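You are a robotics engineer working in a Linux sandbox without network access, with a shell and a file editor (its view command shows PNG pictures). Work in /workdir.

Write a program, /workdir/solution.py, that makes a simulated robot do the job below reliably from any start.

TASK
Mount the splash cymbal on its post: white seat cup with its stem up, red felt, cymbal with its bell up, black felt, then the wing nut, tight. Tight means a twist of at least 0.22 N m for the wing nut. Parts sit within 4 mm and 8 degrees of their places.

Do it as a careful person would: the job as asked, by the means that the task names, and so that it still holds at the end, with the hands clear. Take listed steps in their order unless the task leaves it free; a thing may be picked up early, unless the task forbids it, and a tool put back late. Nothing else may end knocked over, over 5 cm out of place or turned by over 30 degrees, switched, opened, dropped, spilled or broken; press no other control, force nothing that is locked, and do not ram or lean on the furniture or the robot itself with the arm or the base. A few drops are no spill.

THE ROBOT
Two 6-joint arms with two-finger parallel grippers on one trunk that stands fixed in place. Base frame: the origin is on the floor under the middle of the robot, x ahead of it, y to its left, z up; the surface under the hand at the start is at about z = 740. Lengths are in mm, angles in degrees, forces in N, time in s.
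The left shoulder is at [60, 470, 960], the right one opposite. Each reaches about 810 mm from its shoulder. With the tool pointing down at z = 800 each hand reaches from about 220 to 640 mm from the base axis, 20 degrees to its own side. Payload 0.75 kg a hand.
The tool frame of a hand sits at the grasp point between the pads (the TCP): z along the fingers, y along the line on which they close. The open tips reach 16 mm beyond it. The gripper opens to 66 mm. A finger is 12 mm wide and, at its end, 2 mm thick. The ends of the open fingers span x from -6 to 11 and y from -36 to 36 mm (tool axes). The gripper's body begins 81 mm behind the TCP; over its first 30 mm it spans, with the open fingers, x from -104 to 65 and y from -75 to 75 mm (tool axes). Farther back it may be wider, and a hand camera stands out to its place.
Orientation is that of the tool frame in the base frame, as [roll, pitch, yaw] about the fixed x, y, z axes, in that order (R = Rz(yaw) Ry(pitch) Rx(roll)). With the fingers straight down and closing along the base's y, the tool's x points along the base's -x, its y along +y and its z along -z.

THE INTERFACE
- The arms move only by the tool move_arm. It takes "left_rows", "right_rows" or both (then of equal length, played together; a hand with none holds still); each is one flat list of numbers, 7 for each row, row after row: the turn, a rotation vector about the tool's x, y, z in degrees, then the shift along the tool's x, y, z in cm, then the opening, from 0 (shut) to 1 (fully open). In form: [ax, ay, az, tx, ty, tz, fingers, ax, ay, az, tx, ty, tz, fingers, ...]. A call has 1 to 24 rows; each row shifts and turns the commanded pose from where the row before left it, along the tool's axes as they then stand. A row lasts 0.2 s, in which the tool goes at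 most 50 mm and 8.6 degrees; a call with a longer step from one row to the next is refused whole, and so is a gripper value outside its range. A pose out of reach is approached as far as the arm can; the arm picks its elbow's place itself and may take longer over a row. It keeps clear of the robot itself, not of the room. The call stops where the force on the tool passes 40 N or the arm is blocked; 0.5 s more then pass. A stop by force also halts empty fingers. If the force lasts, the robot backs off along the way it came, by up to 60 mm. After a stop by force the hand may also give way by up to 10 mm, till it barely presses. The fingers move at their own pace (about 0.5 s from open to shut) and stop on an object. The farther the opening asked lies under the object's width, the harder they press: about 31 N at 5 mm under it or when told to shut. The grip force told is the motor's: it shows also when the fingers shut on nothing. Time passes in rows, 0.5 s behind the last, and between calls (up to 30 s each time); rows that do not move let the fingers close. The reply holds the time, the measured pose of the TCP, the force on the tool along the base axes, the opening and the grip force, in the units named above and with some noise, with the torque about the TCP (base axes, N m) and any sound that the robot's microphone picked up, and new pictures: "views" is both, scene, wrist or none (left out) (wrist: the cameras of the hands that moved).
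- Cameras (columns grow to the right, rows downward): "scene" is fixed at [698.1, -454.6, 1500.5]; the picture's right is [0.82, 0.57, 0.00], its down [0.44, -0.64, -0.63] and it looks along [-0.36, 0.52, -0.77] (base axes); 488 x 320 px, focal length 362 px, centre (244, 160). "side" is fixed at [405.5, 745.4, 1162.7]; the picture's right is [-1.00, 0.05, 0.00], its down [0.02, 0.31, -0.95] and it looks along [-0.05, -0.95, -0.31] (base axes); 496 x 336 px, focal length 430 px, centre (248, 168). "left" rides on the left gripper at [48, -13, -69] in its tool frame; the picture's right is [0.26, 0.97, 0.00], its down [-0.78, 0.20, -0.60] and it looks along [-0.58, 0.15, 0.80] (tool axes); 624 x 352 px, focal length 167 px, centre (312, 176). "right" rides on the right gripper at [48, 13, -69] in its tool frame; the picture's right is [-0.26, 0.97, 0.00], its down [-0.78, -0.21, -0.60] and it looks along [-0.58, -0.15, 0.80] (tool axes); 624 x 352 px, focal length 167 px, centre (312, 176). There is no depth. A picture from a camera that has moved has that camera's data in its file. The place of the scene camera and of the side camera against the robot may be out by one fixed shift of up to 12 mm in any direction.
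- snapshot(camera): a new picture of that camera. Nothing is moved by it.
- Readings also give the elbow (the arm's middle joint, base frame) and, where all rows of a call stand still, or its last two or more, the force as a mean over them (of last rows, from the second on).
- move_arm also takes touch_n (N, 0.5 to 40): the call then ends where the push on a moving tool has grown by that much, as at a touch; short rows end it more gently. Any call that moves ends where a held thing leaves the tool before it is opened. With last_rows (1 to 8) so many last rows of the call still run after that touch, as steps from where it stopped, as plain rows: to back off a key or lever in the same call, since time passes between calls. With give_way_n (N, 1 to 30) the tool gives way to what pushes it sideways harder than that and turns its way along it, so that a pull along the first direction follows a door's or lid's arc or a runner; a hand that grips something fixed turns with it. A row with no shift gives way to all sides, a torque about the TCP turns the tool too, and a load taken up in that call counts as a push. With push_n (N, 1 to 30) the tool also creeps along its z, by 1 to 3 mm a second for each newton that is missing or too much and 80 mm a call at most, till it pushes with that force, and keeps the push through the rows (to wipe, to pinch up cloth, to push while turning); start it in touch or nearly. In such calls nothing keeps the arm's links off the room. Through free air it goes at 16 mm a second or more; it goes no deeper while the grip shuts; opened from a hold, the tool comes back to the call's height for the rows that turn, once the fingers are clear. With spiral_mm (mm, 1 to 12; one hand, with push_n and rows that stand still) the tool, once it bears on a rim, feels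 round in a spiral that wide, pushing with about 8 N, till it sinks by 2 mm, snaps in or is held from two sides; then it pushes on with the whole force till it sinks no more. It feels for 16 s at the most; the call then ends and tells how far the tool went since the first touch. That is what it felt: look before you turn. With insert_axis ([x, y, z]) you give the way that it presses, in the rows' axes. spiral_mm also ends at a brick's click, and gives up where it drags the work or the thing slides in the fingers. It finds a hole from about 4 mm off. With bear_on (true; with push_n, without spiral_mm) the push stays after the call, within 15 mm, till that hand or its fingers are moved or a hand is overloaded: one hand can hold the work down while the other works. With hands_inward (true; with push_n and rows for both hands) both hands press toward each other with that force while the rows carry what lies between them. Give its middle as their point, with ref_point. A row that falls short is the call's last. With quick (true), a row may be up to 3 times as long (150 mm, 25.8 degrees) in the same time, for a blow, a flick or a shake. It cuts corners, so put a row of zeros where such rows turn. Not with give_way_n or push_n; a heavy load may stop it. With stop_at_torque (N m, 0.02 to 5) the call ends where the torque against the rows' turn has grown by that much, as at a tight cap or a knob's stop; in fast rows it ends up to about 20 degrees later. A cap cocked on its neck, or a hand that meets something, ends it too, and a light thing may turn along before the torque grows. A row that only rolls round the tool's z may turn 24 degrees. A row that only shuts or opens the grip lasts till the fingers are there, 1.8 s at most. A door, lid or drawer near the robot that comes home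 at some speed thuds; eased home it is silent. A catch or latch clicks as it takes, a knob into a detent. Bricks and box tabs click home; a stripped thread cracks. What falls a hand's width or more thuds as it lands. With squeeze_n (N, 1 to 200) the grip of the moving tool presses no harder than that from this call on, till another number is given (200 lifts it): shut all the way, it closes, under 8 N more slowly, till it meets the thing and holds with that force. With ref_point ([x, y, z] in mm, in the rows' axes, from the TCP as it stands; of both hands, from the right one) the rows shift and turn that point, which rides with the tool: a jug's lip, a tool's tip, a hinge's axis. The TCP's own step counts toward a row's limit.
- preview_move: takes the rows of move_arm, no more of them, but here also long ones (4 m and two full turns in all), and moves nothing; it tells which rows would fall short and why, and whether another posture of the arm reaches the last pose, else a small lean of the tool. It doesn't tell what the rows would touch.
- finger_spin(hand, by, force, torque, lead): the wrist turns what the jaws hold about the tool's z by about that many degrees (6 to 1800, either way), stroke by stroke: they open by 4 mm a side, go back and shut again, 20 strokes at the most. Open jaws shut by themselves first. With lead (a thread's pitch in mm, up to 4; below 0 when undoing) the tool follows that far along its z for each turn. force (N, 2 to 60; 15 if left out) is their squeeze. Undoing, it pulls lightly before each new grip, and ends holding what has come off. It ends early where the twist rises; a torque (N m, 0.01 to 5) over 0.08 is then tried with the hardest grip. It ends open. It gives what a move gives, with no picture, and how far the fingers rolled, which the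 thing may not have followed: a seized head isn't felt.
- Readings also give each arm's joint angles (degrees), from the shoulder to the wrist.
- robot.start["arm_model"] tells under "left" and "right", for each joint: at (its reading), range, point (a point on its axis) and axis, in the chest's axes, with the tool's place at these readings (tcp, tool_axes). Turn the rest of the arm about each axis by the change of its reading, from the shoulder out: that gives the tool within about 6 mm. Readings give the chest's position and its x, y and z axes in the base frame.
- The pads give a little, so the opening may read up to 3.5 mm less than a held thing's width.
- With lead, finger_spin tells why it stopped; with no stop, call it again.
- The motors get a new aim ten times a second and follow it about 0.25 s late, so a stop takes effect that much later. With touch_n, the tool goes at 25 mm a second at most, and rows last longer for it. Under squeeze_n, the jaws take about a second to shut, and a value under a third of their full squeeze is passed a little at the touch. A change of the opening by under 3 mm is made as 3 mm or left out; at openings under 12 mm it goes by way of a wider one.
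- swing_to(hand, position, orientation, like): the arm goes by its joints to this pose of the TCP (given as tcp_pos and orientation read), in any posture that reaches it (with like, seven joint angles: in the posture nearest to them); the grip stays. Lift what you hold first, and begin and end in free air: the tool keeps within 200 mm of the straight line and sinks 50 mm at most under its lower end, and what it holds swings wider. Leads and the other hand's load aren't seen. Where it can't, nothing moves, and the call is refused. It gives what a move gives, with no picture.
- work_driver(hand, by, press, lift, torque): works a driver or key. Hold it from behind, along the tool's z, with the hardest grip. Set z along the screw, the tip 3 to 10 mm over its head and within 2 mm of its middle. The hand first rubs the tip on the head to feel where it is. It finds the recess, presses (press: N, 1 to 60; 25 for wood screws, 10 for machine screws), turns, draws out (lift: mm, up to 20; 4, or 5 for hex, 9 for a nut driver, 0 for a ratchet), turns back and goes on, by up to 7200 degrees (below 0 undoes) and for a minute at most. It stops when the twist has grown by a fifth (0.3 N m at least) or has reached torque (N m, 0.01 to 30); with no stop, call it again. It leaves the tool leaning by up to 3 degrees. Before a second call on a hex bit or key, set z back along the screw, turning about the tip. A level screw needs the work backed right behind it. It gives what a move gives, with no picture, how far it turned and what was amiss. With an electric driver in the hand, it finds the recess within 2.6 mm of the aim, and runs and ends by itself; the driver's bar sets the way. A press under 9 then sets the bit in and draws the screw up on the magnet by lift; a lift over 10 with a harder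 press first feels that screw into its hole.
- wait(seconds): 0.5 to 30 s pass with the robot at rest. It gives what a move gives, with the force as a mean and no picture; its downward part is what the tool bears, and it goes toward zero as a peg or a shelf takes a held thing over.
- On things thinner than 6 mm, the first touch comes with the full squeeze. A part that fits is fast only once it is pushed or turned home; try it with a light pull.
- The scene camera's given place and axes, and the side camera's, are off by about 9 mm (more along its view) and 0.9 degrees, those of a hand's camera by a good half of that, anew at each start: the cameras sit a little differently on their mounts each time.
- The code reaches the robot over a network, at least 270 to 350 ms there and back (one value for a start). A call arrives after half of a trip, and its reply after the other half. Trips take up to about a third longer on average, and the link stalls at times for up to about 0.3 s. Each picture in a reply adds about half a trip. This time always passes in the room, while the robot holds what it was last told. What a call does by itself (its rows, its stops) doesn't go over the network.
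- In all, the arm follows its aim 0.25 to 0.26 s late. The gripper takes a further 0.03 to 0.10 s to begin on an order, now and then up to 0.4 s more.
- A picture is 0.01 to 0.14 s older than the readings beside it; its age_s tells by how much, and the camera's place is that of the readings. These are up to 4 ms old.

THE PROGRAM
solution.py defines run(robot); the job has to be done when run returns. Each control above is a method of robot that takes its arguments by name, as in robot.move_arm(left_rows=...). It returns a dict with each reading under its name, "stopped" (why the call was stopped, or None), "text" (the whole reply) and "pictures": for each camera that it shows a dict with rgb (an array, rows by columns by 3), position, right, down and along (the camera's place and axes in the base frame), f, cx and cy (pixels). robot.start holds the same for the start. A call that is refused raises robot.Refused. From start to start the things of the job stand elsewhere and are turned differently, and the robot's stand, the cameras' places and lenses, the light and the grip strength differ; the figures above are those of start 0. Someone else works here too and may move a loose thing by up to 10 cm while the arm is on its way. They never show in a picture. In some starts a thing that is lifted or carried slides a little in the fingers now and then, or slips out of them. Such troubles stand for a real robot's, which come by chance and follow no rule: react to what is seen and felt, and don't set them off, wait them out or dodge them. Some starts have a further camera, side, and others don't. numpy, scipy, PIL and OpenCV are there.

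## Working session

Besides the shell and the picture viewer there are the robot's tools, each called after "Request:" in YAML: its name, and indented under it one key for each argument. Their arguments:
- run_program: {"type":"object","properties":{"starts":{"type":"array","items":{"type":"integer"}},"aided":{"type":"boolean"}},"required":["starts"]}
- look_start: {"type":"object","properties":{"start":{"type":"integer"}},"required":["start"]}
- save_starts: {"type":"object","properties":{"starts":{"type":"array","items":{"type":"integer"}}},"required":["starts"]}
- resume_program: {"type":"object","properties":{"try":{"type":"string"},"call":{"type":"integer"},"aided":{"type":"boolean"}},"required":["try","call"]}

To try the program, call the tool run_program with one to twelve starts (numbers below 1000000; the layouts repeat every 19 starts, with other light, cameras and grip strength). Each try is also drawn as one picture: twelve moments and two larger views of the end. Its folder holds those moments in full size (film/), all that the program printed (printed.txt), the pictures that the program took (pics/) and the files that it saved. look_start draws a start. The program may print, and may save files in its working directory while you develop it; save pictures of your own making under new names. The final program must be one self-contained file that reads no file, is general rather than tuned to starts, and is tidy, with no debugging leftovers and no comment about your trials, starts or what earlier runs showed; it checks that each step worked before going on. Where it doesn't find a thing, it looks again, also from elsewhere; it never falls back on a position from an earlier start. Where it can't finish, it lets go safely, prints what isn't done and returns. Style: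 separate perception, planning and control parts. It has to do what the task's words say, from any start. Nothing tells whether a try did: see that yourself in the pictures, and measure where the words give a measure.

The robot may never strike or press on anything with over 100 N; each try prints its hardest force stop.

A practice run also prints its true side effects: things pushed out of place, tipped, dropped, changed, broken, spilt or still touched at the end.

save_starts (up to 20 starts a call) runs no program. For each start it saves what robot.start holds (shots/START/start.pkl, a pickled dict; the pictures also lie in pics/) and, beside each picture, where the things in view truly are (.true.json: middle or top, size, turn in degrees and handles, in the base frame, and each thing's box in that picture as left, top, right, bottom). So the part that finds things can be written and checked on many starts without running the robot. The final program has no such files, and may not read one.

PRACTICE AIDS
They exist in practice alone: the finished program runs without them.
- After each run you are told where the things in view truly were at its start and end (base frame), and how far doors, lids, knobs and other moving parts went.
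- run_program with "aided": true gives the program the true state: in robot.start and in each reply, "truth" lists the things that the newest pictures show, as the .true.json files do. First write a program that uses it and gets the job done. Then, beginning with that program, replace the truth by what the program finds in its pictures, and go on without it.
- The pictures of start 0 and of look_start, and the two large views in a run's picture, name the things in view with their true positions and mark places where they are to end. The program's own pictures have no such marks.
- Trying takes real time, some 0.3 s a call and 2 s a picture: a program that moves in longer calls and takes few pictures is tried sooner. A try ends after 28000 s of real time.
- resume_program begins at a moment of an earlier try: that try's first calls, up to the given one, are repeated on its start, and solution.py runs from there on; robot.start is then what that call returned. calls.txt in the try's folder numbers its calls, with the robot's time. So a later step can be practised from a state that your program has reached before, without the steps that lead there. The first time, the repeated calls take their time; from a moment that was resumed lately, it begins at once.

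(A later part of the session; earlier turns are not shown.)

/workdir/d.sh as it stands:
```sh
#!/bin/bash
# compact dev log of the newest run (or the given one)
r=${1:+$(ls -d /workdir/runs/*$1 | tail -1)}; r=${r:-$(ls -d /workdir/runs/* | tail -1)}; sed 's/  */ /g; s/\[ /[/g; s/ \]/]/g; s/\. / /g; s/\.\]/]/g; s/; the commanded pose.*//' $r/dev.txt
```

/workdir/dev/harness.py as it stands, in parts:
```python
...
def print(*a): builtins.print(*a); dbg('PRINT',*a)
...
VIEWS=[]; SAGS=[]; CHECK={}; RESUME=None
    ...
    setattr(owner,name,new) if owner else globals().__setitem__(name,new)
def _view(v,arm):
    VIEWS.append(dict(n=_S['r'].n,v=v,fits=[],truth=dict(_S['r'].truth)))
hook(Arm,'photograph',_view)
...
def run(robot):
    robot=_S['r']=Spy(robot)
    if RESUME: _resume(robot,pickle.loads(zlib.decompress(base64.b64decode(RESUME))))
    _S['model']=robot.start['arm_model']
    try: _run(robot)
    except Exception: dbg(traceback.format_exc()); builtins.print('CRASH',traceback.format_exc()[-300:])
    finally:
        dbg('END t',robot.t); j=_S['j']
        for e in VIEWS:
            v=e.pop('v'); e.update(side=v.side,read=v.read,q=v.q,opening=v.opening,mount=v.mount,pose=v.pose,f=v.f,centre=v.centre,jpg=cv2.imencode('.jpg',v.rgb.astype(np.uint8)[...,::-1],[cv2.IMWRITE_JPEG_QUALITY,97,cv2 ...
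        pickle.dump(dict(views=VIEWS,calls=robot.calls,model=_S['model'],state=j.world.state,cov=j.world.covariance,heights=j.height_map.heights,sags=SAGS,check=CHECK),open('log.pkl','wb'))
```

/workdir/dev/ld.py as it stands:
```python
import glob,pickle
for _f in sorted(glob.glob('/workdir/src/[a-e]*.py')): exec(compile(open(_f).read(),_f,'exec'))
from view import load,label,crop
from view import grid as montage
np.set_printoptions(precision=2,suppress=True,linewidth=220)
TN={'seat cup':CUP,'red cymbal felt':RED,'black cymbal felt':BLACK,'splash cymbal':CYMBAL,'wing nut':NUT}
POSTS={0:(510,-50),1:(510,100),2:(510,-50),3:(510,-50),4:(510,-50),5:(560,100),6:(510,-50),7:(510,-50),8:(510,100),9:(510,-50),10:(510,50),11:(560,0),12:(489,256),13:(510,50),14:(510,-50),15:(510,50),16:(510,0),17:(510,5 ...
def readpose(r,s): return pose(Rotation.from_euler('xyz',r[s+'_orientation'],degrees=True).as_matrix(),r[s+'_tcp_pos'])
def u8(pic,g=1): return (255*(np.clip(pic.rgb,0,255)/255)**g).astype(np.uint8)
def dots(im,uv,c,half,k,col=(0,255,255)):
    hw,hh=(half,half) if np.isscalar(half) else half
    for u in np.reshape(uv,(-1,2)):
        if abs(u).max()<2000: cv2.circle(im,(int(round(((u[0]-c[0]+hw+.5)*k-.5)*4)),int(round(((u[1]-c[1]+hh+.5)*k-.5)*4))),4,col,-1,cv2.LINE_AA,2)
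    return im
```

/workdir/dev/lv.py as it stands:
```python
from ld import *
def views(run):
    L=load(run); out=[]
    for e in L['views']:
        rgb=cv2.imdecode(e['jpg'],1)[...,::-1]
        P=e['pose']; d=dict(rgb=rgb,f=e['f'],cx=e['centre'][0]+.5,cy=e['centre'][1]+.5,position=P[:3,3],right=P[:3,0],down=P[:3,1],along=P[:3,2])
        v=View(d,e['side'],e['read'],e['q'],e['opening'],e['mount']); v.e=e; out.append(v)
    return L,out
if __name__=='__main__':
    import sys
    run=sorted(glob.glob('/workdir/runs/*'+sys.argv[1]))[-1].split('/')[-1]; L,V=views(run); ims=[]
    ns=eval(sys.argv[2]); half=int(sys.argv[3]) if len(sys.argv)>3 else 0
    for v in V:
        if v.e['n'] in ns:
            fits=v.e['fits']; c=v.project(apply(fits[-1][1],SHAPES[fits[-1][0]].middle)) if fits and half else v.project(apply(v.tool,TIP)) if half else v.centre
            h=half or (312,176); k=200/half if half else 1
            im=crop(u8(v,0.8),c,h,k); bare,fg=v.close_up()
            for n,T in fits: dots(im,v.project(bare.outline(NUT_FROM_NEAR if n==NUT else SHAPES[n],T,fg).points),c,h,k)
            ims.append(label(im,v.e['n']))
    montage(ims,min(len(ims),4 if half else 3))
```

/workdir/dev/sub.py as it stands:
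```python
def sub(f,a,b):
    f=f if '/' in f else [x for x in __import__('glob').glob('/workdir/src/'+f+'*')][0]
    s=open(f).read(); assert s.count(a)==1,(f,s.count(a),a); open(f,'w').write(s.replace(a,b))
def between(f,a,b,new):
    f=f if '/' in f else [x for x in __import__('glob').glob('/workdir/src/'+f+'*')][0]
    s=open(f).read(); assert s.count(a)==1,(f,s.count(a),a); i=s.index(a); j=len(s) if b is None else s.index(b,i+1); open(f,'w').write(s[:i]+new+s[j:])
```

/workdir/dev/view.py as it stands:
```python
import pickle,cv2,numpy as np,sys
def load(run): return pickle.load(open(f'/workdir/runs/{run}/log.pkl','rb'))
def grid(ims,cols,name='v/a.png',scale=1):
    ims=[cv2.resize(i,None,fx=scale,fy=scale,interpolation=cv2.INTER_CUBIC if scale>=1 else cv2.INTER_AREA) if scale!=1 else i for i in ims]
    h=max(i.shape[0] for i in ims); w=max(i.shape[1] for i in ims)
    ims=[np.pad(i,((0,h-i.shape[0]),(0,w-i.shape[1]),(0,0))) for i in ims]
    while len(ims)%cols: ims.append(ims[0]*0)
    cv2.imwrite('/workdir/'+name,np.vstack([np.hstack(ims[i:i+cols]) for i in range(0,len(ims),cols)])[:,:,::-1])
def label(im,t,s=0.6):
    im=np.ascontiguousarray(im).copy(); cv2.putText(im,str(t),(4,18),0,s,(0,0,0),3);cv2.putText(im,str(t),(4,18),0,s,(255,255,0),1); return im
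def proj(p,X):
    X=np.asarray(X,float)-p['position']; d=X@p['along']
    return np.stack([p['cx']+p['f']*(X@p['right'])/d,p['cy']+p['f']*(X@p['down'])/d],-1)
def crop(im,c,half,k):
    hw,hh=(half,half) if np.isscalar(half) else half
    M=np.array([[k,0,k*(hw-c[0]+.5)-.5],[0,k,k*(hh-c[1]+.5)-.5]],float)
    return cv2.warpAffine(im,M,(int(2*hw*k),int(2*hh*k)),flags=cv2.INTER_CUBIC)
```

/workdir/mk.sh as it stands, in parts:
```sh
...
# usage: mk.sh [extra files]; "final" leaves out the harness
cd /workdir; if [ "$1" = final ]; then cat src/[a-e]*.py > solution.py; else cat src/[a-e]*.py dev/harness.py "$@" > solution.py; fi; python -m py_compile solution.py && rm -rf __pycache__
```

Request:
run_program:
  starts: [0,2,1,3,4,6]
  aided: true

```text
start 0: the program did not end by itself; ended at 1112 s after 546 calls; force stops 0; side effects: none; picture: runs/029_start0/film.png
truly, at the start (base frame, mm): seat cup middle [368.0, -63.0, 756.0], turned -102.0 degrees; red cymbal felt middle [554.0, -228.0, 746.0], turned -51.0 degrees; splash cymbal middle [466.0, 162.0, 794.0], turned -100.0 degrees; black cymbal felt middle [462.0, -162.0, 746.0], turned 18.0 degrees; wing nut middle [621.0, -116.0, 750.0], turned -157.0 degrees; cymbal rest middle [466.0, 162.0, 775.0], turned -100.0 degrees
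truly, at the end (base frame, mm): seat cup middle [510.0, -50.0, 826.0], turned -68.0 degrees; red cymbal felt middle [511.0, -50.0, 824.0], turned -21.0 degrees; splash cymbal middle [511.0, -49.0, 822.0], turned -89.0 degrees; black cymbal felt middle [511.0, -50.0, 838.0], turned -4.0 degrees; wing nut middle [510.0, -50.0, 859.0], turned 86.0 degrees; cymbal rest middle [466.0, 162.0, 775.0], turned -100.0 degrees; amplifier leaflet middle [696.0, 170.0, 873.0], turned 90.0 degrees; pickup leaflet middle [724.0, -380.0, 873.0], turned -90.0 degrees; power tube middle [915.0, -127.0, 794.0], turned 90.0 degrees; rectifier tube middle [915.0, -185.0, 788.0], turned 90.0 degrees; pickup cover middle [555.0, -465.0, 748.0], turned -93.0 degrees; brass base plate middle [450.0, -465.0, 761.0], turned -90.0 degrees
wing nut: it would not go onto the rod; trying again
wing nut: it would not go onto the rod; trying again
wing nut: the fingers did not get down; trying again
wing nut: the fingers did not get down; trying again

start 2: the program ran to its end; ended at 1238 s after 652 calls; force stops 7, the hardest at 48 N; side effects: sp nut is still touched; picture: runs/029_start2/film.png
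truly, at the start (base frame, mm): seat cup middle [382.0, -41.0, 756.0], turned 104.0 degrees; red cymbal felt middle [390.0, -314.0, 746.0], turned 42.0 degrees; splash cymbal middle [383.0, 144.0, 794.0], turned -109.0 degrees; black cymbal felt middle [423.0, -121.0, 746.0], turned 49.0 degrees; wing nut middle [608.0, -98.0, 750.0], turned -62.0 degrees; cymbal rest middle [383.0, 144.0, 775.0], turned -109.0 degrees; brass base plate middle [450.0, -465.0, 761.0], turned -90.0 degrees
truly, at the end (base frame, mm): seat cup middle [510.0, -50.0, 826.0], turned 138.0 degrees; red cymbal felt middle [510.0, -50.0, 824.0], turned 160.0 degrees; splash cymbal middle [510.0, -49.0, 822.0], turned -59.0 degrees; black cymbal felt middle [510.0, -50.0, 837.0], turned 48.0 degrees; wing nut middle [510.0, -50.0, 856.0], turned 178.0 degrees; cymbal rest middle [383.0, 146.0, 775.0], turned -110.0 degrees; amplifier leaflet middle [696.0, 170.0, 873.0], turned 90.0 degrees; pickup leaflet middle [724.0, -380.0, 873.0], turned -90.0 degrees; brass base plate middle [450.0, -465.0, 761.0], turned -90.0 degrees; power tube middle [915.0, -127.0, 794.0], turned 90.0 degrees; pickup cover middle [555.0, -465.0, 748.0], turned -93.0 degrees
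wing nut: the wing nut is no longer where it was; trying again
red felt: it does not sit on the post; trying again
wing nut: stopped in row 3 (right hand): the force on the tool passed its limit at 40 N (the readings are from after the stop); the commanded pose is now the measured one; trying again
wing nut: stopped in row 2 (right hand): the force on the tool passed its limit at 44 N (the readings are from after the stop); the commanded pose is now the measured one; trying again
wing nut: stopped in row 4 (right hand): the force on the tool passed its limit at 40 N (the readings are from after the stop); the commanded pose is now the measured one; trying again
wing nut: stopped in row 4 (right hand): the force on the tool passed its limit at 40 N (the readings are from after the stop); the commanded pose is now the measured one; trying again
Stopped: stopped in row 4 (right hand): the force on the tool passed its limit at 46 N (the readings are from after the stop); the commanded pose is now the measured one. Not done: wing nut not mounted, wing nut not tight.
CRASH on.py", line 1921, in new
    r=old(*a,**k)
  File "solution.py", line 1364, in follow
    raise Setback(self.stopped)
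<run_path>.Setback: stopped in row 4 (right hand): the force on the tool passed its limit at 48 N (the readings are from after the stop); the commanded pose is now the measured one

start 1: the program ran to its end; ended at 1124 s after 563 calls; force stops 3, the hardest at 52 N; side effects: none; picture: runs/029_start1/film.png
truly, at the start (base frame, mm): seat cup middle [379.0, 36.0, 756.0], turned 58.0 degrees; red cymbal felt middle [463.0, 203.0, 746.0], turned -75.0 degrees; splash cymbal middle [469.0, 321.0, 794.0], turned -111.0 degrees; black cymbal felt middle [352.0, -152.0, 746.0], turned -17.0 degrees; wing nut middle [506.0, -117.0, 750.0], turned -67.0 degrees; cymbal rest middle [469.0, 321.0, 775.0], turned -111.0 degrees; amplifier leaflet middle [696.0, 320.0, 873.0], turned 90.0 degrees; brass base plate middle [450.0, -315.0, 761.0], turned -90.0 degrees
truly, at the end (base frame, mm): seat cup middle [510.0, 100.0, 826.0], turned 168.0 degrees; red cymbal felt middle [511.0, 100.0, 824.0], turned 179.0 degrees; splash cymbal middle [511.0, 100.0, 822.0], turned -112.0 degrees; black cymbal felt middle [510.0, 99.0, 838.0], turned 75.0 degrees; wing nut middle [510.0, 100.0, 857.0], turned -70.0 degrees; white spacer middle [430.0, -455.0, 747.0], turned -90.0 degrees; cymbal rest middle [468.0, 321.0, 775.0], turned -112.0 degrees; brass base plate middle [450.0, -315.0, 761.0], turned -90.0 degrees; pickup cover middle [555.0, -315.0, 748.0], turned -93.0 degrees
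wing nut: stopped in row 3 (left hand): the force on the tool passed its limit at 40 N (the readings are from after the stop); the commanded pose is now the measured one; trying again
wing nut: stopped in row 3 (left hand): the force on the tool passed its limit at 45 N (the readings are from after the stop); the commanded pose is now the measured one; trying again

start 3: the program did not end by itself; ended at 441 s after 243 calls; force stops 0; side effects: sp black is still touched; sp black does not stay where it was left; picture: runs/029_start3/film.png
truly, at the start (base frame, mm): seat cup middle [486.0, -194.0, 756.0], turned 142.0 degrees; red cymbal felt middle [512.0, -323.0, 746.0], turned -65.0 degrees; splash cymbal middle [398.0, 134.0, 794.0], turned -108.0 degrees; black cymbal felt middle [581.0, -127.0, 746.0], turned 35.0 degrees; wing nut middle [364.0, -281.0, 750.0], turned 54.0 degrees; brass base plate middle [450.0, -465.0, 761.0], turned -90.0 degrees; cymbal rest middle [398.0, 134.0, 775.0], turned -108.0 degrees; pickup cover middle [555.0, -465.0, 748.0], turned -93.0 degrees; pickup leaflet middle [724.0, -380.0, 873.0], turned -90.0 degrees; white spacer middle [430.0, -605.0, 747.0], turned -90.0 degrees
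truly, at the end (base frame, mm): seat cup middle [510.0, -50.0, 826.0], turned 102.0 degrees; red cymbal felt middle [510.0, -50.0, 824.0], turned 76.0 degrees; splash cymbal middle [510.0, -50.0, 822.0], turned -108.0 degrees; black cymbal felt middle [509.0, -51.0, 853.0], turned 124.0 degrees; wing nut middle [389.0, -202.0, 753.0], turned 161.0 degrees; cymbal rest middle [399.0, 133.0, 775.0], turned -106.0 degrees; amplifier leaflet middle [696.0, 170.0, 873.0], turned 90.0 degrees; pickup leaflet middle [724.0, -380.0, 873.0], turned -90.0 degrees; power tube middle [915.0, -127.0, 794.0], turned 90.0 degrees; pickup cover middle [555.0, -465.0, 748.0], turned -93.0 degrees; brass base plate middle [450.0, -465.0, 761.0], turned -90.0 degrees; rectifier tube middle [915.0, -185.0, 788.0], turned 90.0 degrees
wing nut: the wing nut is no longer where it was; trying again
wing nut: the grip missed; trying again
wing nut: it lies where no hand can take it; trying again
black felt: it lies where no hand can take it; trying again

start 4: the program ran to its end; ended at 260 s after 156 calls; force stops 0; side effects: none; picture: runs/029_start4/film.png
truly, at the start (base frame, mm): seat cup middle [487.0, 168.0, 756.0], turned 114.0 degrees; red cymbal felt middle [587.0, -141.0, 746.0], turned 157.0 degrees; splash cymbal middle [450.0, 50.0, 794.0], turned -75.0 degrees; black cymbal felt middle [392.0, -307.0, 746.0], turned -177.0 degrees; wing nut middle [417.0, -55.0, 750.0], turned 54.0 degrees; cymbal rest middle [450.0, 50.0, 775.0], turned -75.0 degrees; brass base plate middle [450.0, -465.0, 761.0], turned -90.0 degrees; amplifier leaflet middle [696.0, 170.0, 873.0], turned 90.0 degrees; pickup cover middle [555.0, -465.0, 748.0],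 turned -93.0 degrees; pickup leaflet middle [724.0, -380.0, 873.0], turned -90.0 degrees
truly, at the end (base frame, mm): seat cup middle [487.0, 168.0, 756.0], turned 114.0 degrees; red cymbal felt middle [587.0, -141.0, 746.0], turned 157.0 degrees; splash cymbal middle [450.0, 50.0, 794.0], turned -75.0 degrees; black cymbal felt middle [392.0, -307.0, 746.0], turned -177.0 degrees; wing nut middle [449.0, -255.0, 750.0], turned 171.0 degrees; brass base plate middle [450.0, -465.0, 761.0], turned -90.0 degrees; white spacer middle [430.0, -605.0, 747.0], turned -90.0 degrees; pickup cover middle [555.0, -465.0, 748.0], turned -93.0 degrees
wing nut: the wing nut is no longer where it was; trying again
wing nut: the wing nut is no longer where it was; trying again
wing nut: the wing nut is no longer where it was; trying again
wing nut: the wing nut is no longer where it was; trying again
wing nut: the wing nut is no longer where it was; trying again
wing nut: the wing nut is no longer where it was; trying again
wing nut: the wing nut is no longer where it was; trying again
wing nut: the wing nut is no longer where it was; trying again
wing nut: the wing nut is no longer where it was; trying again
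Stopped: the wing nut could not be handled. Not done: seat cup not mounted, red felt not mounted, cymbal not mounted, black felt not mounted, wing nut not mounted, wing nut not tight.

start 6: the program ran to its end; ended at 619 s after 351 calls; force stops 0; side effects: none; picture: runs/029_start6/film.png
truly, at the start (base frame, mm): seat cup middle [503.0, -126.0, 756.0], turned -46.0 degrees; red cymbal felt middle [537.0, -196.0, 746.0], turned -68.0 degrees; splash cymbal middle [391.0, 102.0, 794.0], turned -91.0 degrees; black cymbal felt middle [392.0, -21.0, 746.0], turned 133.0 degrees; wing nut middle [384.0, -120.0, 750.0], turned -50.0 degrees; cymbal rest middle [391.0, 102.0, 775.0], turned -91.0 degrees; amplifier leaflet middle [696.0, 170.0, 873.0], turned 90.0 degrees
truly, at the end (base frame, mm): seat cup middle [510.0, -51.0, 826.0], turned -86.0 degrees; red cymbal felt middle [510.0, -50.0, 824.0], turned -9.0 degrees; splash cymbal middle [510.0, -51.0, 822.0], turned -95.0 degrees; black cymbal felt middle [510.0, -51.0, 838.0], turned 175.0 degrees; wing nut middle [384.0, -252.0, 753.0], turned 1.0 degrees; brass base plate middle [450.0, -465.0, 761.0], turned -90.0 degrees; white spacer middle [430.0, -605.0, 747.0], turned -90.0 degrees; pickup cover middle [555.0, -465.0, 748.0], turned -93.0 degrees
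truly, parts that move: teal tape mailer tuck flap turns from 90 (shut) to 0 (open) degrees: -0 at the start, -0 to -0 on the way, -0 at the end
red felt: the grip missed; trying again
wing nut: the wing nut is no longer where it was; trying again
wing nut: it lies where no hand can take it; trying again
wing nut: the wing nut is no longer where it was; trying again
wing nut: it lies where no hand can take it; trying again
wing nut: it lies where no hand can take it; trying again
wing nut: it lies where no hand can take it; trying again
wing nut: it lies where no hand can take it; trying again
wing nut: it lies where no hand can take it; trying again
wing nut: it lies where no hand can take it; trying again
wing nut: it lies where no hand can take it; trying again
Stopped: the wing nut could not be handled. Not done: wing nut not mounted, wing nut not tight.
```

```bash
cd /workdir; ls runs/029_start0 runs/029_start3; dmesg 2>/dev/null | tail -3; tail -3 runs/029_start0/printed.txt; python - <<'E'
import sys; sys.path.insert(0,'dev')
from sub import *
sub('dev/harness.py','''    VIEWS.append(dict(n=''','''    if VIEWS and len(VIEWS)>12: _pack(VIEWS[-1])
    VIEWS.append(dict(n=''')
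sub('dev/harness.py','def _view(v,arm):','''def _pack(e):
    v=e.pop('v',None)
    if v: e.update(side=v.side,read=v.read,q=v.q,opening=v.opening,mount=v.mount,pose=v.pose,f=v.f,centre=v.centre,jpg=cv2.imencode('.jpg',v.rgb.astype(np.uint8)[...,::-1],[cv2.IMWRITE_JPEG_QUALITY,97,cv2.IMWRITE_JPEG_SAMPLING_FACTOR,cv2.IMWRITE_JPEG_SAMPLING_FACTOR_444])[1])
def _view(v,arm):''')
between('dev/harness.py','        for e in VIEWS:\n            v=e.pop','        pickle.dump(dict(views','        for e in VIEWS: _pack(e)\n')
E
./d.sh _start4 | grep -E "PLAN|PRINT|recog|find w|hand" | cut -c1-170 | head -40
```

```text
runs/029_start0:
calls.txt
dev.txt
film
film.png
pics
printed.txt
solution.py

runs/029_start3:
calls.txt
dev.txt
film
film.png
pics
printed.txt
solution.py
wing nut: it would not go onto the rod; trying again
wing nut: the fingers did not get down; trying again
wing nut: the fingers did not get down; trying again
#26 find wing nut [415.3 -58.6 750.5] y55 t90 true [417 -55 750] y54 t90 z0
#30 recognise wing nut [0.18, 0.55] [414.5 -57.7 750.5] y54 t90 true [417 -55 750] y54 t90 z0
#30 PLAN cymbal right -90 60 60 3
#30 PLAN cymbal right -90 60 60 3
#30 PLAN wing nut right 15 w13 t18 h54 at [404.4 -50.3] -> (array([442.8, -267.3]), 'lie') t18 h170
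#34 recognise wing nut [0.44] [414.1 -58.3 750.5] y54 t90 true [417 -55 750] y54 t90 z0
#36 recognise wing nut [0.65] [414.1 -58.5 750.5] y54 t90 true [417 -55 750] y54 t90 z0
#38 recognise wing nut [0.58] [414.2 -58.4 750.5] y53 t90 true [417 -55 750] y54 t90 z0
#42 hand wing nut 0.59 d [3.5 -2.3 -0.4 -1.5 -1.1 3] [416.3 -56.8 788] y53 t86 true [417 -55 790] y54 t90 z39 op 13.7
#51 recognise wing nut [0.25, 0.55] [446.5 -259 750.5] y170 t90 true [449 -255 750] y171 t90 z0
#51 PLAN wing nut right 6 w45.5 t38 h-100 at [444.3 -271.3] -> (array([443 , -254.3]), 'up') t42 h-20
#54 recognise wing nut [None] False true [449 -255 750] y171 t90 z0
#54 PRINT wing nut: the wing nut is no longer where it was; trying again
#57 find wing nut False true [449 -255 750] y171 t90 z0
#60 find wing nut [445.3 -259.9 750.5] y170 t90 true [449 -255 750] y171 t90 z0
#63 recognise wing nut [0.25, 0.59] [445.7 -259.6 750.5] y171 t90 true [449 -255 750] y171 t90 z0
#63 PLAN wing nut right 6 w45.5 t38 h-99 at [443.8 -272] -> (array([443 , -254.3]), 'up') t42 h-20
#66 recognise wing nut [None] False true [449 -255 750] y171 t90 z0
#66 PRINT wing nut: the wing nut is no longer where it was; trying again
#69 find wing nut False true [449 -255 750] y171 t90 z0
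#72 find wing nut [445.1 -259.6 750.5] y171 t90 true [449 -255 750] y171 t90 z0
#75 recognise wing nut [0.27, 0.59] [445.8 -259.5 750.5] y171 t90 true [449 -255 750] y171 t90 z0
#75 PLAN wing nut right 6 w45.5 t38 h-99 at [443.8 -271.8] -> (array([443 , -254.3]), 'up') t42 h-20
#78 recognise wing nut [None] False true [449 -255 750] y171 t90 z0
#78 PRINT wing nut: the wing nut is no longer where it was; trying again
#81 find wing nut False true [449 -255 750] y171 t90 z0
#84 find wing nut [444.8 -259.7 750.5] y172 t90 true [449 -255 750] y171 t90 z0
#87 recognise wing nut [0.23, 0.55] [444.9 -260 750.5] y171 t90 true [449 -255 750] y171 t90 z0
#87 PLAN wing nut right 6 w45.5 t38 h-99 at [442.9 -272.3] -> (array([443 , -254.3]), 'up') t42 h-20
#90 recognise wing nut [None] False true [449 -255 750] y171 t90 z0
#90 PRINT wing nut: the wing nut is no longer where it was; trying again
#93 find wing nut False true [449 -255 750] y171 t90 z0
#96 find wing nut [444.5 -259.8 750.5] y171 t90 true [449 -255 750] y171 t90 z0
#99 recognise wing nut [0.24, 0.57] [444.9 -260 750.5] y171 t90 true [449 -255 750] y171 t90 z0
#99 PLAN wing nut right 6 w45.5 t38 h-99 at [443 -272.4] -> (array([443 , -254.3]), 'up') t42 h-20
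#102 recognise wing nut [None] False true [449 -255 750] y171 t90 z0
#102 PRINT wing nut: the wing nut is no longer where it was; trying again
#105 find wing nut False true [449 -255 750] y171 t90 z0
#108 find wing nut [444.6 -260.1 750.5] y172 t90 true [449 -255 750] y171 t90 z0
#111 recognise wing nut [0.27, 0.61] [444.8 -259.9 750.5] y171 t90 true [449 -255 750] y171 t90 z0
```

```bash
cd /workdir; ./d.sh _start6 | grep -E "PLAN|PRINT|recog|find|STEP|grip|hand" | cut -c1-170 | sed -n '6,200p' | grep -v "^#[0-9]* hand .* 0\.[6-9]" | head -75
```

```text
#26 find wing nut [387.3 -121.5 750.5] y-50 t90 true [384 -120 750] y-50 t90 z0
#30 recognise wing nut [0.28, 0.65] [386.6 -120.8 750.5] y-50 t90 true [384 -120 750] y-50 t90 z0
#30 PLAN cymbal right 90 50 50 5
#30 PLAN cymbal right -90 75 65 3
#30 STEP wing nut make_ready
#30 PLAN wing nut right 7 w45.5 t46 h40 at [396.2 -112.8] -> (array([385 , -252.8]), 'up') t34 h-90
#34 recognise wing nut [0.58] [385.8 -121.3 750.5] y-53 t90 true [384 -120 750] y-50 t90 z0
#36 recognise wing nut [0.63] [385.5 -121.4 750.5] y-49 t90 true [384 -120 750] y-50 t90 z0
#38 recognise wing nut [0.47] [385.6 -122.3 750.5] y-52 t90 true [384 -120 750] y-50 t90 z0
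#40 grip 45.6
#54 recognise wing nut [0.59, 0.3] [385.9 -253.5 752.5] y1 t0 true [384 -252 753] y1 t0 z0
#54 PLAN wing nut right 0 w20 t16 h-179 at [385.9 -253.5] -> post t16 h20
#54 STEP black felt make_ready
#54 PLAN black felt right 0 w33 t15 h0 at [393.8 -20.7] -> post t15 h40
#54 PLAN seat cup right 0 w37 t16 h70 at [506.1 -126] -> post t16 h20
#65 grip 38.0
#78 hand seat cup 0.41 d [-0.2 -0.2 -0.8 -0.3 0.2 -1.5] [513.5 -49.6 869.8] y-159 t0 true [513 -49 868] y-90 t15 z105 op 37.6
#83 ! move_arm stopped in row 4 (right hand): it sank and bears again, or is held from two sides; the com the right tool went since the first touch: [-0.1, 0.0, -13.7]
#87 STEP red felt mount
#87 PLAN red felt right 0 w33 t16 h-40 at [539.8 -196.1] -> post t16 h20
#96 grip 52.1
#97 PRINT red felt: the grip missed; trying again
#100 find red felt False true [537 -196 746] y-68 t0 z0
#108 find red felt [539.3 -195.5 746] y-0 t0 true [537 -196 746] y-68 t0 z0
#116 recognise red felt [0.97, 0.48] [539.3 -195.1 746] y0 t0 true [537 -196 746] y-68 t0 z0
#116 PLAN red felt right 0 w33 t16 h-40 at [539.3 -195.1] -> post t16 h20
#127 grip 34.6
#143 STEP cymbal mount_cymbal
#147 recognise black felt [0.94, 0.48] [392.6 -20 746] y0 t0 true [392 -21 746] y133 t0 z0
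#153 recognise wing nut [0.48, 0.29] [385.1 -252.4 752.5] y1 t0 true [384 -252 753] y1 t0 z0
#153 PLAN cymbal right 90 50 45 8
#153 PLAN cymbal right -90 75 65 3
#156 recognise cymbal [0.94] [391.4 103.6 793.8] y-0 t0 true [391 102 794] y-91 t0 z44
#165 grip 15.6
#167 grip 1.1
#185 STEP black felt mount
#185 PLAN black felt right 0 w33 t15 h0 at [392.4 -20.1] -> post t15 h40
#196 grip 35.3
#212 STEP wing nut fasten
#212 PLAN wing nut right 0 w20 t16 h-179 at [385.1 -252.4] -> post t16 h20
#215 recognise wing nut [0.43] [385.1 -251.9 752.5] y2 t0 true [384 -252 753] y1 t0 z0
#217 recognise wing nut [0.6] [384.7 -252.3 752.5] y1 t0 true [384 -252 753] y1 t0 z0
#219 recognise wing nut [0.32] False true [384 -252 753] y1 t0 z0
#219 PRINT wing nut: the wing nut is no longer where it was; trying again
#222 find wing nut False true [384 -252 753] y1 t0 z0
#228 find wing nut [470.3 -404.7 752.5] y89 t0 true [384 -252 753] y1 t0 z0
#234 recognise wing nut [0.17, 0.05] False true [384 -252 753] y1 t0 z0
#234 find wing nut [473.8 -436.4 750.5] y80 t90 true [384 -252 753] y1 t0 z0
#237 recognise wing nut [0.37, 0.17] [464.7 -427.8 752.5] y92 t0 true [384 -252 753] y1 t0 z0
#237 PLAN wing nut right 1021 w20 t39 h-88 at [464.7 -427.8] -> post t39 h0
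#237 PRINT wing nut: it lies where no hand can take it; trying again
#240 find wing nut False true [384 -252 753] y1 t0 z0
#243 find wing nut [385.1 -251.5 752.5] y0 t0 true [384 -252 753] y1 t0 z0
#248 recognise wing nut [0.43, 0.21] [385.2 -252.2 752.5] y1 t0 true [384 -252 753] y1 t0 z0
#248 PLAN wing nut right 0 w20 t16 h-179 at [385.2 -252.2] -> post t16 h20
#251 recognise wing nut [0.45] [384.5 -252.6 752.5] y1 t0 true [384 -252 753] y1 t0 z0
#253 recognise wing nut [0.59] [384.7 -252.2 752.5] y1 t0 true [384 -252 753] y1 t0 z0
#255 recognise wing nut [0.3] False true [384 -252 753] y1 t0 z0
#255 PRINT wing nut: the wing nut is no longer where it was; trying again
#258 find wing nut False true [384 -252 753] y1 t0 z0
#264 find wing nut [470 -411.9 752.5] y89 t0 true [384 -252 753] y1 t0 z0
#268 recognise wing nut [0.34, 0.3] [470.5 -431.3 752.5] y70 t0 true [384 -252 753] y1 t0 z0
#268 PLAN wing nut right 1298 w20 t16 h-110 at [470.5 -431.3] -> post t16 h20
#268 PRINT wing nut: it lies where no hand can take it; trying again
#271 find wing nut False true [384 -252 753] y1 t0 z0
#274 find wing nut False true [384 -252 753] y1 t0 z0
#279 find wing nut [578.8 -419.4 750.5] y-74 t90 true [384 -252 753] y1 t0 z0
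#282 recognise wing nut [0.35, 0.36] [570.6 -410.9 750.5] y-114 t90 true [384 -252 753] y1 t0 z0
#282 PLAN wing nut right 330 w13 t0 h55 at [582 -416] -> (array([370 , -167.5]), 'lie') t0 h0
#282 PRINT wing nut: it lies where no hand can take it; trying again
#285 find wing nut False true [384 -252 753] y1 t0 z0
#288 find wing nut [482.4 -423.6 752.5] y89 t0 true [384 -252 753] y1 t0 z0
#293 recognise wing nut [0.25, 0.24] False true [384 -252 753] y1 t0 z0
#293 find wing nut [576.6 -410.1 752.5] y97 t0 true [384 -252 753] y1 t0 z0
#296 recognise wing nut [0.27, 0.41] [570.8 -410.7 750.5] y-112 t90 true [384 -252 753] y1 t0 z0
```

```bash
cd /workdir/dev; export OMP_NUM_THREADS=1; python lv.py 029_start6 "[237,268,282,296,30,248,251,255]" 50
```

```text
(no output)
```

View /workdir/v/a.png

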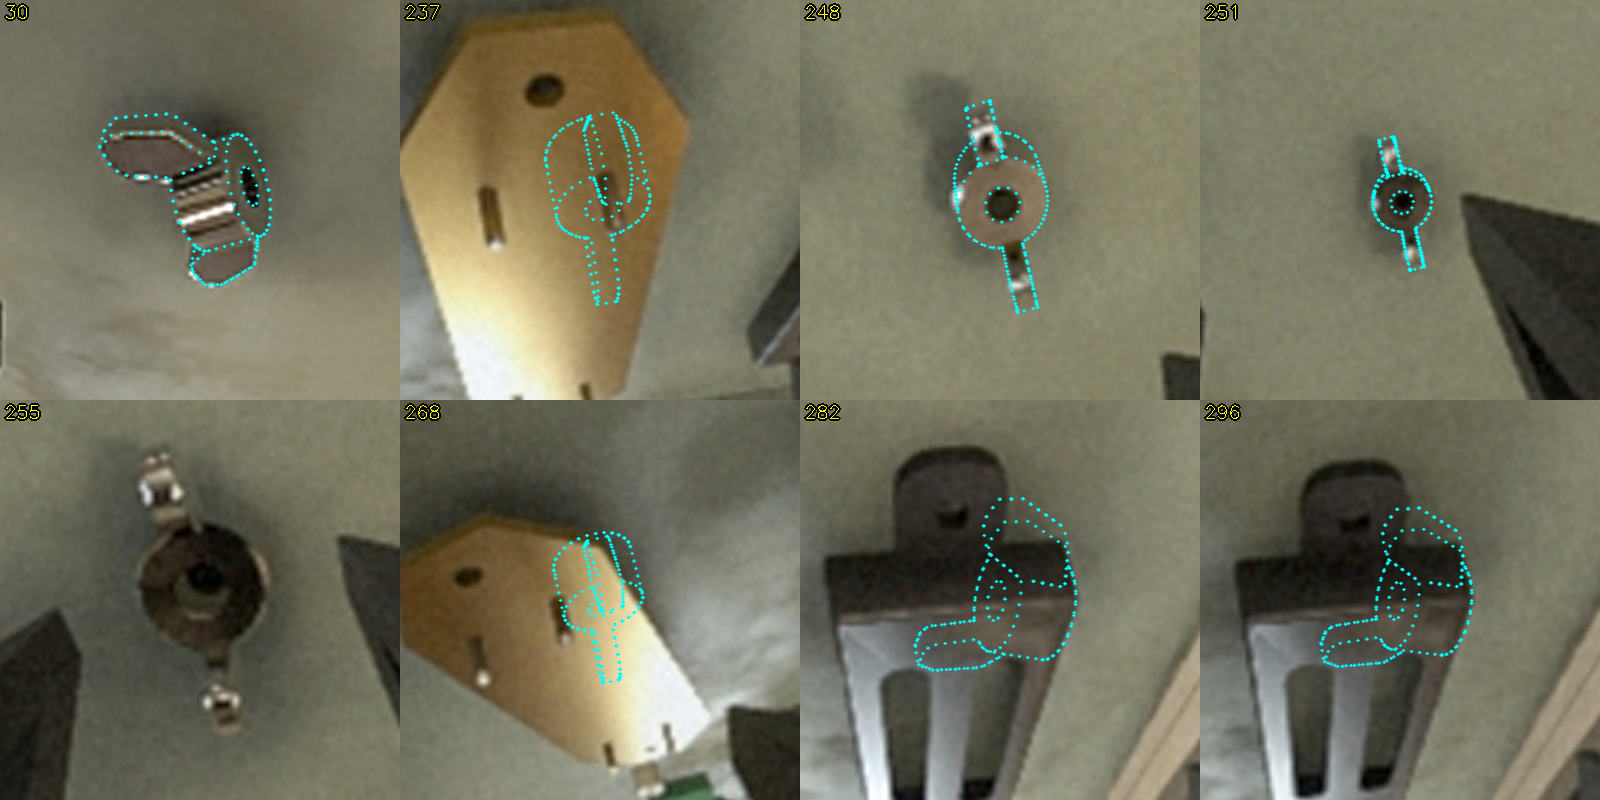

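```bash
cd /workdir; ./d.sh _start3 | grep -E "PLAN|PRINT|recog|find w|STEP|grip" | cut -c1-150 | head -60
```

```text
#26 find wing nut [575.1 -136.6 750.5] y-180 t90 true [364 -281 750] y54 t90 z0
#31 recognise wing nut [0.25, 0.46] [576.3 -137.6 750.5] y168 t90 true [364 -281 750] y54 t90 z0
#31 PLAN cymbal right 90 70 65 3
#31 PLAN cymbal right 90 70 65 3
#31 STEP wing nut make_ready
#31 PLAN wing nut right 18 w13 t18 h-12 at [573.8 -149.9] -> (array([388.3, -175.7]), 'lie') t18 h-110
#34 recognise wing nut [0.26] False true [364 -281 750] y54 t90 z0
#34 PRINT wing nut: the wing nut is no longer where it was; trying again
#36 find wing nut False true [364 -281 750] y54 t90 z0
#39 find wing nut [579.4 -138.8 750.5] y-139 t90 true [364 -281 750] y54 t90 z0
#42 recognise wing nut [0.28, 0.47] [574.7 -137.4 750.5] y-153 t90 true [364 -281 750] y54 t90 z0
#42 PLAN wing nut right 15 w13 t18 h27 at [580.3 -148.5] -> (array([387.7, -177.8]), 'lie') t18 h-100
#45 recognise wing nut [0.45] [579.4 -140 750.5] y-139 t90 true [364 -281 750] y54 t90 z0
#47 recognise wing nut [0.38] [579.2 -140.3 750.5] y-141 t90 true [364 -281 750] y54 t90 z0
#49 recognise wing nut [0.39] [578.6 -138 750.5] y-129 t90 true [364 -281 750] y54 t90 z0
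#53 grip 0.0
#54 PRINT wing nut: the grip missed; trying again
#57 find wing nut False true [364 -281 750] y54 t90 z0
#60 find wing nut [433.1 -411.2 750.5] y51 t90 true [364 -281 750] y54 t90 z0
#63 recognise wing nut [0.42, 0.25] [436.9 -398.1 752.5] y11 t0 true [364 -281 750] y54 t90 z0
#63 PLAN wing nut right 998 w20 t49 h11 at [436.9 -398.1] -> post t49 h0
#63 PRINT wing nut: it lies where no hand can take it; trying again
#66 find wing nut False true [364 -281 750] y54 t90 z0
#69 find wing nut [163.6 -133.6 750.5] y26 t90 true [364 -281 750] y54 t90 z0
#72 recognise wing nut [-0.0, 0.08] False true [364 -281 750] y54 t90 z0
#72 find wing nut [360.4 -286.5 750.5] y51 t90 true [364 -281 750] y54 t90 z0
#75 recognise wing nut [0.25, 0.4] [359.7 -287.4 750.5] y52 t90 true [364 -281 750] y54 t90 z0
#75 PLAN wing nut right 6 w45.5 t34 h142 at [349.8 -279.8] -> (array([384.3, -212]), 'up') t46 h70
#78 recognise wing nut [0.56] [360.1 -287.4 750.5] y56 t90 true [364 -281 750] y54 t90 z0
#80 recognise wing nut [0.63] [359.5 -287.4 750.5] y52 t90 true [364 -281 750] y54 t90 z0
#82 recognise wing nut [0.63] [358.2 -287.7 750.5] y55 t90 true [364 -281 750] y54 t90 z0
#84 grip 45.8
#96 recognise wing nut [0.64, 0.33] [385.5 -207.3 752.5] y160 t0 true [389 -202 753] y161 t0 z0
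#96 PLAN wing nut right 0 w20 t16 h160 at [385.5 -207.3] -> post t16 h70
#96 STEP black felt make_ready
#96 PLAN black felt right 586 w33 t49 h80 at [522.9 -36.1] -> (array([400., -135]), 'up') t49 h-50
#96 PRINT black felt: it lies where no hand can take it; trying again
#109 recognise black felt [0.97, 0.61] [576 -131.7 746] y-0 t0 true [578 -126 746] y43 t0 z0
#109 PLAN black felt right 6 w33 t28 h40 at [576 -131.7] -> (array([490., -270]), 'up') t28 h90
#118 grip 31.7
#129 recognise black felt [0.94, 0.57] [493.9 -268.3 746] y0 t0 true [498 -261 746] y89 t0 z0
#129 PLAN black felt right 0 w33 t15 h-0 at [493.9 -268.3] -> post t15 h40
#129 STEP seat cup mount
#129 PLAN seat cup right 0 w37 t15 h60 at [482.5 -200.6] -> post t15 h30
#139 grip 38.5
#157 STEP red felt mount
#157 PLAN red felt right 0 w33 t15 h-100 at [507.8 -330.5] -> post t15 h40
#166 grip 33.8
#180 STEP cymbal mount_cymbal
#185 recognise black felt [0.93, 0.54] [493.8 -268.2 746] y0 t0 true [498 -261 746] y89 t0 z0
#191 recognise wing nut [0.68, 0.38] [384.8 -208.1 752.5] y160 t0 true [389 -202 753] y161 t0 z0
#191 PLAN cymbal right 90 70 70 5
#191 PLAN cymbal right -90 75 75 3
#195 recognise cymbal [0.92] [396.2 129.7 793.8] y0 t0 true [398 134 794] y-108 t0 z44
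#204 grip 16.1
#206 grip 2.3
#224 STEP black felt mount
#224 PLAN black felt right 0 w33 t15 h-0 at [493.8 -268.4] -> post t15 h40
#235 grip 34.6
```

```bash
cd /workdir; ./d.sh _start1 | grep -n -E "PRINT|orbit"; ./d.sh _start1 | awk '/PRINT/{c++} c<1' | tail -32 | grep -v look | cut -c1-170
```

```text
161:#201 PLAN orbit left 20 -19 46
350:#424 PRINT wing nut: stopped in row 3 (left hand): the force on the tool passed its limit at 40 N (the readings are from after the stop)
354:#430 PLAN orbit left 20 -19 46
365:#442 PRINT wing nut: stopped in row 3 (left hand): the force on the tool passed its limit at 45 N (the readings are from after the stop)
369:#448 PLAN orbit left 20 -19 46
#386 move l contact [512.8 99.3 867.1] miss [-0.4 0.3 4.9 1.2 -0.9 -0.2] F [1.1 -0.7 4.7] M -0.07 op 20.2
#389 onpost wing nut 0.50 [-0.6 0.2 0.1] y155 t1 true [510 100 857] y-23 t0 z104
#391 grip 20.8
#392 move l contact [511.6 99.5 867.6] miss [-0.4 -0.1 0.7 0.7 0 0.1] F [5.7 -3.7 -0.7] M 0.18 op 20.2
#393 move l contact [511.6 100.1 867.5] miss [-0.2 0 0.9 0.4 0.1 0.1] F [-1.6 1.7 -5.6] M 0.06 op 20.8
#394 move l contact [512.2 100.2 867.7] miss [-0 -0.1 0.3 0.6 -0 0.2] F [-4.4 3 -0.1] M 0.05 op 20.6
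#396 onpost wing nut 0.48 [-0 -0.7 -0.7] y144 t1 true [510 100 857] y-35 t0 z104
#398 grip 20.8
#399 move l contact [511.7 99.5 865.7] miss [-0.2 0 1.2 0.5 -0.3 -0.9] F [5.9 -5.5 -2.3] M 0.24 op 20.2
#400 move l contact [512.1 100.3 866] miss [-0.1 0.1 0.6 0.5 0.1 -0.6] F [-5 2.4 -0.2] M 0.18 op 20.8
#402 onpost wing nut 0.45 [0.1 -0.8 -0.5] y135 t1 true [510 100 857] y-44 t0 z104
#404 grip 20.8
#405 move l contact [511.7 99.9 866.3] miss [-0.1 0 0.4 0.5 0 -0.5] F [0.7 0 -9] M 0.06 op 20.2
#406 move l contact [512.3 100.4 866.5] miss [-0 0.3 0.8 0.7 0.2 -0.3] F [-5.1 3.6 -0.2] M 0.25 op 20.8
#408 onpost wing nut 0.54 [0.3 -2.3 -1.5] y128 t3 true [510 100 857] y-51 t0 z104
#411 settle [-0.9 -2.3 0.6] [-0.7 -0.3 0.8]
#412 grip 20.8
#413 move l contact [511.6 100.2 867.5] miss [0.1 -0.1 0.4 0.3 0.3 1.7] F [-5.5 4.4 1] M 0.04 op 20.7
#414 move l contact [511.9 100.8 867.4] miss [-0.1 0.2 1.1 0.3 0.6 1.6] F [-5.4 3.7 0.5] M 0.29 op 20.2
#416 onpost wing nut 0.51 [0.2 -0.2 -0.4] y117 t1 true [510 100 857] y-62 t0 z104
#418 grip 45.8
#419 move l contact [513.1 98.7 872.3] miss [-0.1 0.2 0.2 1 -0.2 -0.9] F [7.3 -7.6 -2.7] M 0.02 op 43.8
#420 ! move_arm stopped in row 5 (left hand): the held thing left the tool
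#420 move l contact [512.7 99.2 875.7] miss [-0.3 -0.3 10.9 0.6 0.2 2.6] F [-2.8 1.9 -0.3] M -0.01 op 0.0
#423 onpost wing nut 0.36 [1 0.2 -1.3] y101 t2 true [510 100 856] y-79 t0 z103
#424 ! move_arm stopped in row 3 (left hand): the force on the tool passed its limit at 40 N (the readings
```

```bash
cd /workdir; ./d.sh _start1 | sed -n '346,420p' | grep -v look | cut -c1-150 | head -60; ./d.sh _start3 | grep "find [bp]" | head -3
```

```text
#420 move l contact [512.7 99.2 875.7] miss [-0.3 -0.3 10.9 0.6 0.2 2.6] F [-2.8 1.9 -0.3] M -0.01 op 0.0
#423 onpost wing nut 0.36 [1 0.2 -1.3] y101 t2 true [510 100 856] y-79 t0 z103
#424 ! move_arm stopped in row 3 (left hand): the force on the tool passed its limit at 40 N (the readings
#424 PRINT wing nut: stopped in row 3 (left hand): the force on the tool passed its limit at 40 N (the readings are from after the stop)
#425 move l [520.2 122.5 933.4] miss [-1.7 -1.2 0 0.6 -2.8 12.3] F [0.3 -0.1 -2.3]
#430 onpost wing nut 0.41 [1 -0.3 -1.4] y116 t2 true [510 100 857] y-64 t0 z104
#430 PLAN orbit left 20 -19 46
#433 onpost wing nut 0.56 [-0.8 0.5 0.6] y117 t1 true [510 100 857] y-64 t0 z104
#435 settle [-1 0.9 -1.1] [-1 0.9 -1.1]
#436 grip 45.8
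#437 move l contact [513.2 99.6 873] miss [-0.5 0.3 0.8 1.1 0.7 -1.2] F [5.9 -4.6 0.8] M 0.2 op 45.4
#438 ! move_arm stopped in row 8 (left hand): the held thing left the tool
#438 move l contact [511.9 98.1 876.2] miss [-0.5 -0.3 0.9 -0.2 -0.8 2] F [-0.1 0 0.1] M 0.01 op 0.0
#441 onpost wing nut 0.50 [-1.4 1.1 1.5] y124 t2 true [510 100 856] y-56 t0 z103
#442 ! move_arm stopped in row 3 (left hand): the force on the tool passed its limit at 45 N (the readings
#442 PRINT wing nut: stopped in row 3 (left hand): the force on the tool passed its limit at 45 N (the readings are from after the stop)
#443 move l [517.8 124 932.3] miss [-2.2 -1.2 -0.1 0.2 -1.6 11.1] F [0 -0.2 -2.6]
#448 onpost wing nut 0.52 [-1.7 1.3 2.5] y130 t1 true [510 100 857] y-51 t0 z104
#448 PLAN orbit left 20 -19 46
#451 onpost wing nut 0.58 [-2 1 2.1] y131 t3 true [510 100 857] y-51 t0 z104
#454 grip 20.8
#455 move l contact [511.8 101.3 868.3] miss [-0.2 0.4 1.3 0.2 1.1 -1.1] F [-5.2 3.4 -0.5] M 0.31 op 20.4
#457 onpost wing nut 0.55 [0.2 -0.5 -0.7] y122 t1 true [510 100 857] y-58 t0 z104
#458 settle [-1.3 -0.1 -1.1] [-1.3 -0.1 -1.1]
#459 grip 45.8
#460 move l contact [513.7 94.4 876.6] miss [-0.6 -0.9 -1.2 1.5 -4.5 3.8] F [2.5 -6.4 -1.3] M -0.02 op 5.8
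#461 ! swing_to stopped (left hand): the held thing left the tool
#463 onpost wing nut 0.46 [-0.9 1.3 -0.1] y171 t2 true [510 100 857] y-9 t0 z104
#464 move l [513.3 96.4 881.9] miss [-0.9 -1.2 -0.1 2.5 -2.3 14.7] F [-5.2 5.4 -0.9]
#465 move l [510.9 96.8 872] miss [-0.8 -0.3 0.1 0.1 -1.8 4.8] F [1.1 -0.9 0.6]
#466 settle [2.5 -2.3 14.7] [0.9 -0.5 0.4]
#467 grip 20.8
#468 move l contact [511.9 99.7 867.6] miss [-0.3 -0.1 -0 1.1 0.5 0.4] F [4.8 -5.3 -0.6] M 0.07 op 20.2
#469 move l contact [511.4 100.4 867.6] miss [-0.3 -0.1 1.1 0.5 0.8 0.4] F [4.8 -5.1 -1.7] M 0.27 op 20.8
#470 move l contact [511.8 100.7 867.8] miss [0 -0.1 0.1 0.5 0.7 0.5] F [-0.8 1.6 -5.1] M 0.05 op 20.7
#471 ! move_arm stopped in row 7 (left hand): the torque grew by the amount asked
#471 move l contact [512.8 99.5 867.8] miss [-0.2 0.3 6.1 1.2 -0.8 0.5] F [1.1 -0.9 3] M -0.04 op 20.2
#474 onpost wing nut 0.53 [-0.7 0.5 0] y157 t1 true [510 100 856] y-22 t0 z103
#475 move l [508.7 103 853.9] miss [1.4 0.8 -0 -2.1 3.9 -13.4] F [-3.4 4.6 -0.9]
#476 move l [510.6 98.2 862.4] miss [0.3 0.7 -0.2 -0.2 -0.8 -4.9] F [0.2 -1.6 -1.2]
#477 settle [-2.1 3.9 -13.4] [-0.2 -0.5 -1.4]
#478 grip 20.8
#479 move l contact [510.7 100.3 866.3] miss [-0.2 0.1 0.6 -0.2 0.7 -1.1] F [4.8 -4.2 1.1] M 0.16 op 20.2
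#480 move l contact [510.5 101.4 866.7] miss [-0.1 -0 0.7 -0.7 1.4 -0.6] F [1.4 -1.2 -1] M 0.05 op 20.8
#481 move l contact [511.7 101.3 866.8] miss [-0.1 0 1.7 0 1.1 -0.6] F [-3.6 1.9 0.2] M 0.56 op 20.6
#483 onpost wing nut 0.48 [-0.1 -0.4 -0.6] y148 t1 true [510 100 857] y-31 t0 z104
#484 settle [-0.7 0.9 -1.2] [-0.7 0.9 -1.2]
#485 grip 20.8
#486 move l contact [511 100.5 865.7] miss [0.1 0.1 0.3 -0 0.8 -1] F [3.5 -4.5 -1.9] M 0.09 op 20.2
#487 move l contact [511.4 101 865.6] miss [-0.1 0.3 0.8 0.1 1 -1.1] F [-4.7 2.7 0.4] M 0.25 op 20.4
#488 move l contact [511.7 101.3 865.9] miss [0.1 0.1 0.9 0 1 -0.8] F [-5.1 3.5 0.1] M 0.11 op 20.8
#490 onpost wing nut 0.47 [-0.2 -0.3 -0.7] y139 t1 true [510 100 857] y-40 t0 z104
#492 grip 20.8
#493 move l contact [510.2 101 866.9] miss [0 -0.1 0.7 -1 1 0.3] F [0.5 0.3 -3.3] M 0.09 op 20.2
#494 move l contact [511.3 101.1 866.8] miss [-0.1 0.2 0.7 -0.4 0.8 0.1] F [-5.2 3.2 0.9] M 0.05 op 20.1
#496 onpost wing nut 0.45 [-0.1 -0.1 -0.8] y117 t0 true [510 100 856] y-63 t0 z103
#498 grip 45.8
#499 move l contact [514.6 99.4 872.4] miss [-0.3 -0.3 0.8 2.4 0.5 -0.3] F [8.4 -6.3 -1.1] M 0.07 op 45.0
#500 ! move_arm stopped in row 7 (left hand): the held thing left the tool
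#500 move l contact [512.8 98.9 876] miss [-0.1 -0.5 5.1 0.6 -0.1 3.2] F [-1.3 0.2 -0.3] M 0.0 op 0.0
#26 find post [499.6 -70.8 742.3] y-0 t0 
#26 find black felt [562.8 -107.4 746] y-0 t0 true [581 -127 746] y35 t0 z0
#102 find black felt False true [578 -126 746] y43 t0 z0
```

```bash
cd /workdir/dev; export OMP_NUM_THREADS=1; python - <<'E'
from ld import *
L=load('029_start1')
for n in range(417,429):
    name,k,r=L['calls'][n-1]
    rows=np.reshape(k.get('left_rows',[]),(-1,7))
    print(n,name,len(rows),rows.sum(0)[:6] if len(rows) else '',r.get('left_tcp_pos'),r.get('left_opening'),r.get('left_contact_force'),r.get('left_joint angles'))
E
```

```text
417 move_arm 12 [-33.1    2.44 -85.8   -0.53   0.07  -0.75] [512.6, 101.5, 873.3] 65.8 [-5.2, 4.9, 0.2] [45.9, 48.9, 0.0, 51.2, -20.8, 75.1, 73.4]
418 move_arm 1 [0. 0. 0. 0. 0. 0.] [512.7, 101.0, 872.6] 45.8 [-4.1, 4.5, 0.1] [45.9, 49.2, 0.0, 50.8, -20.8, 75.3, 73.5]
419 move_arm 8 [10.06 -1.1  20.89 -0.94 -0.01 -2.03] [512.8, 100.3, 872.4] 43.8 [7.3, -7.6, -2.7] [44.5, 43.0, 0.0, 62.2, -17.6, 62.6, 51.3]
420 move_arm 8 [ 7.86 -0.59 21.54  0.06 -0.02  0.05] [512.1, 100.6, 875.6] 0.0 [-2.8, 1.9, -0.3] [43.4, 40.1, 0.0, 67.1, -14.6, 56.7, 37.7]
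421 swing_to 0  [512.9, 100.7, 875.8] 0.0 [2.1, -1.8, 0.9] [43.3, 40.1, 0.0, 67.1, -14.6, 56.6, 37.7]
422 move_arm 1 [0. 0. 0. 0. 0. 0.] [523.6, 123.8, 876.6] 62.5 [-8.9, 19.7, 5.6] [41.3, 40.0, 0.0, 67.1, -15.6, 58.4, 36.1]
423 snapshot 0  None None None None
424 move_arm 3 [ -7.9    1.54 -18.04   0.63  -0.12   1.34] [519.5, 126.4, 877.8] 61.9 [4.0, -4.3, 0.4] [42.9, 42.0, 0.0, 63.2, -19.5, 65.2, 49.7]
425 move_arm 4 [ 2.37 -2.43 -0.89 -2.97  0.33 -7.1 ] [520.3, 123.3, 932.9] 65.8 [0.3, -0.1, -2.3] [42.9, 38.5, 0.0, 58.9, -18.2, 70.7, 47.6]
426 move_arm 1 [0. 0. 0. 0. 0. 0.] [520.5, 123.3, 934.1] 65.8 [0.9, 0.7, -1.9] [42.9, 38.5, 0.0, 58.8, -18.2, 70.8, 47.6]
427 move_arm 0  [520.7, 123.0, 934.9] 65.8 [0.8, -1.2, -2.2] [42.9, 38.4, 0.0, 58.7, -18.2, 70.8, 47.6]
428 swing_to 0  [517.2, 111.6, 922.2] 65.8 [-5.4, 4.6, -1.4] [39.2, 39.9, 0.0, 56.9, -3.5, 70.2, 6.7]
```

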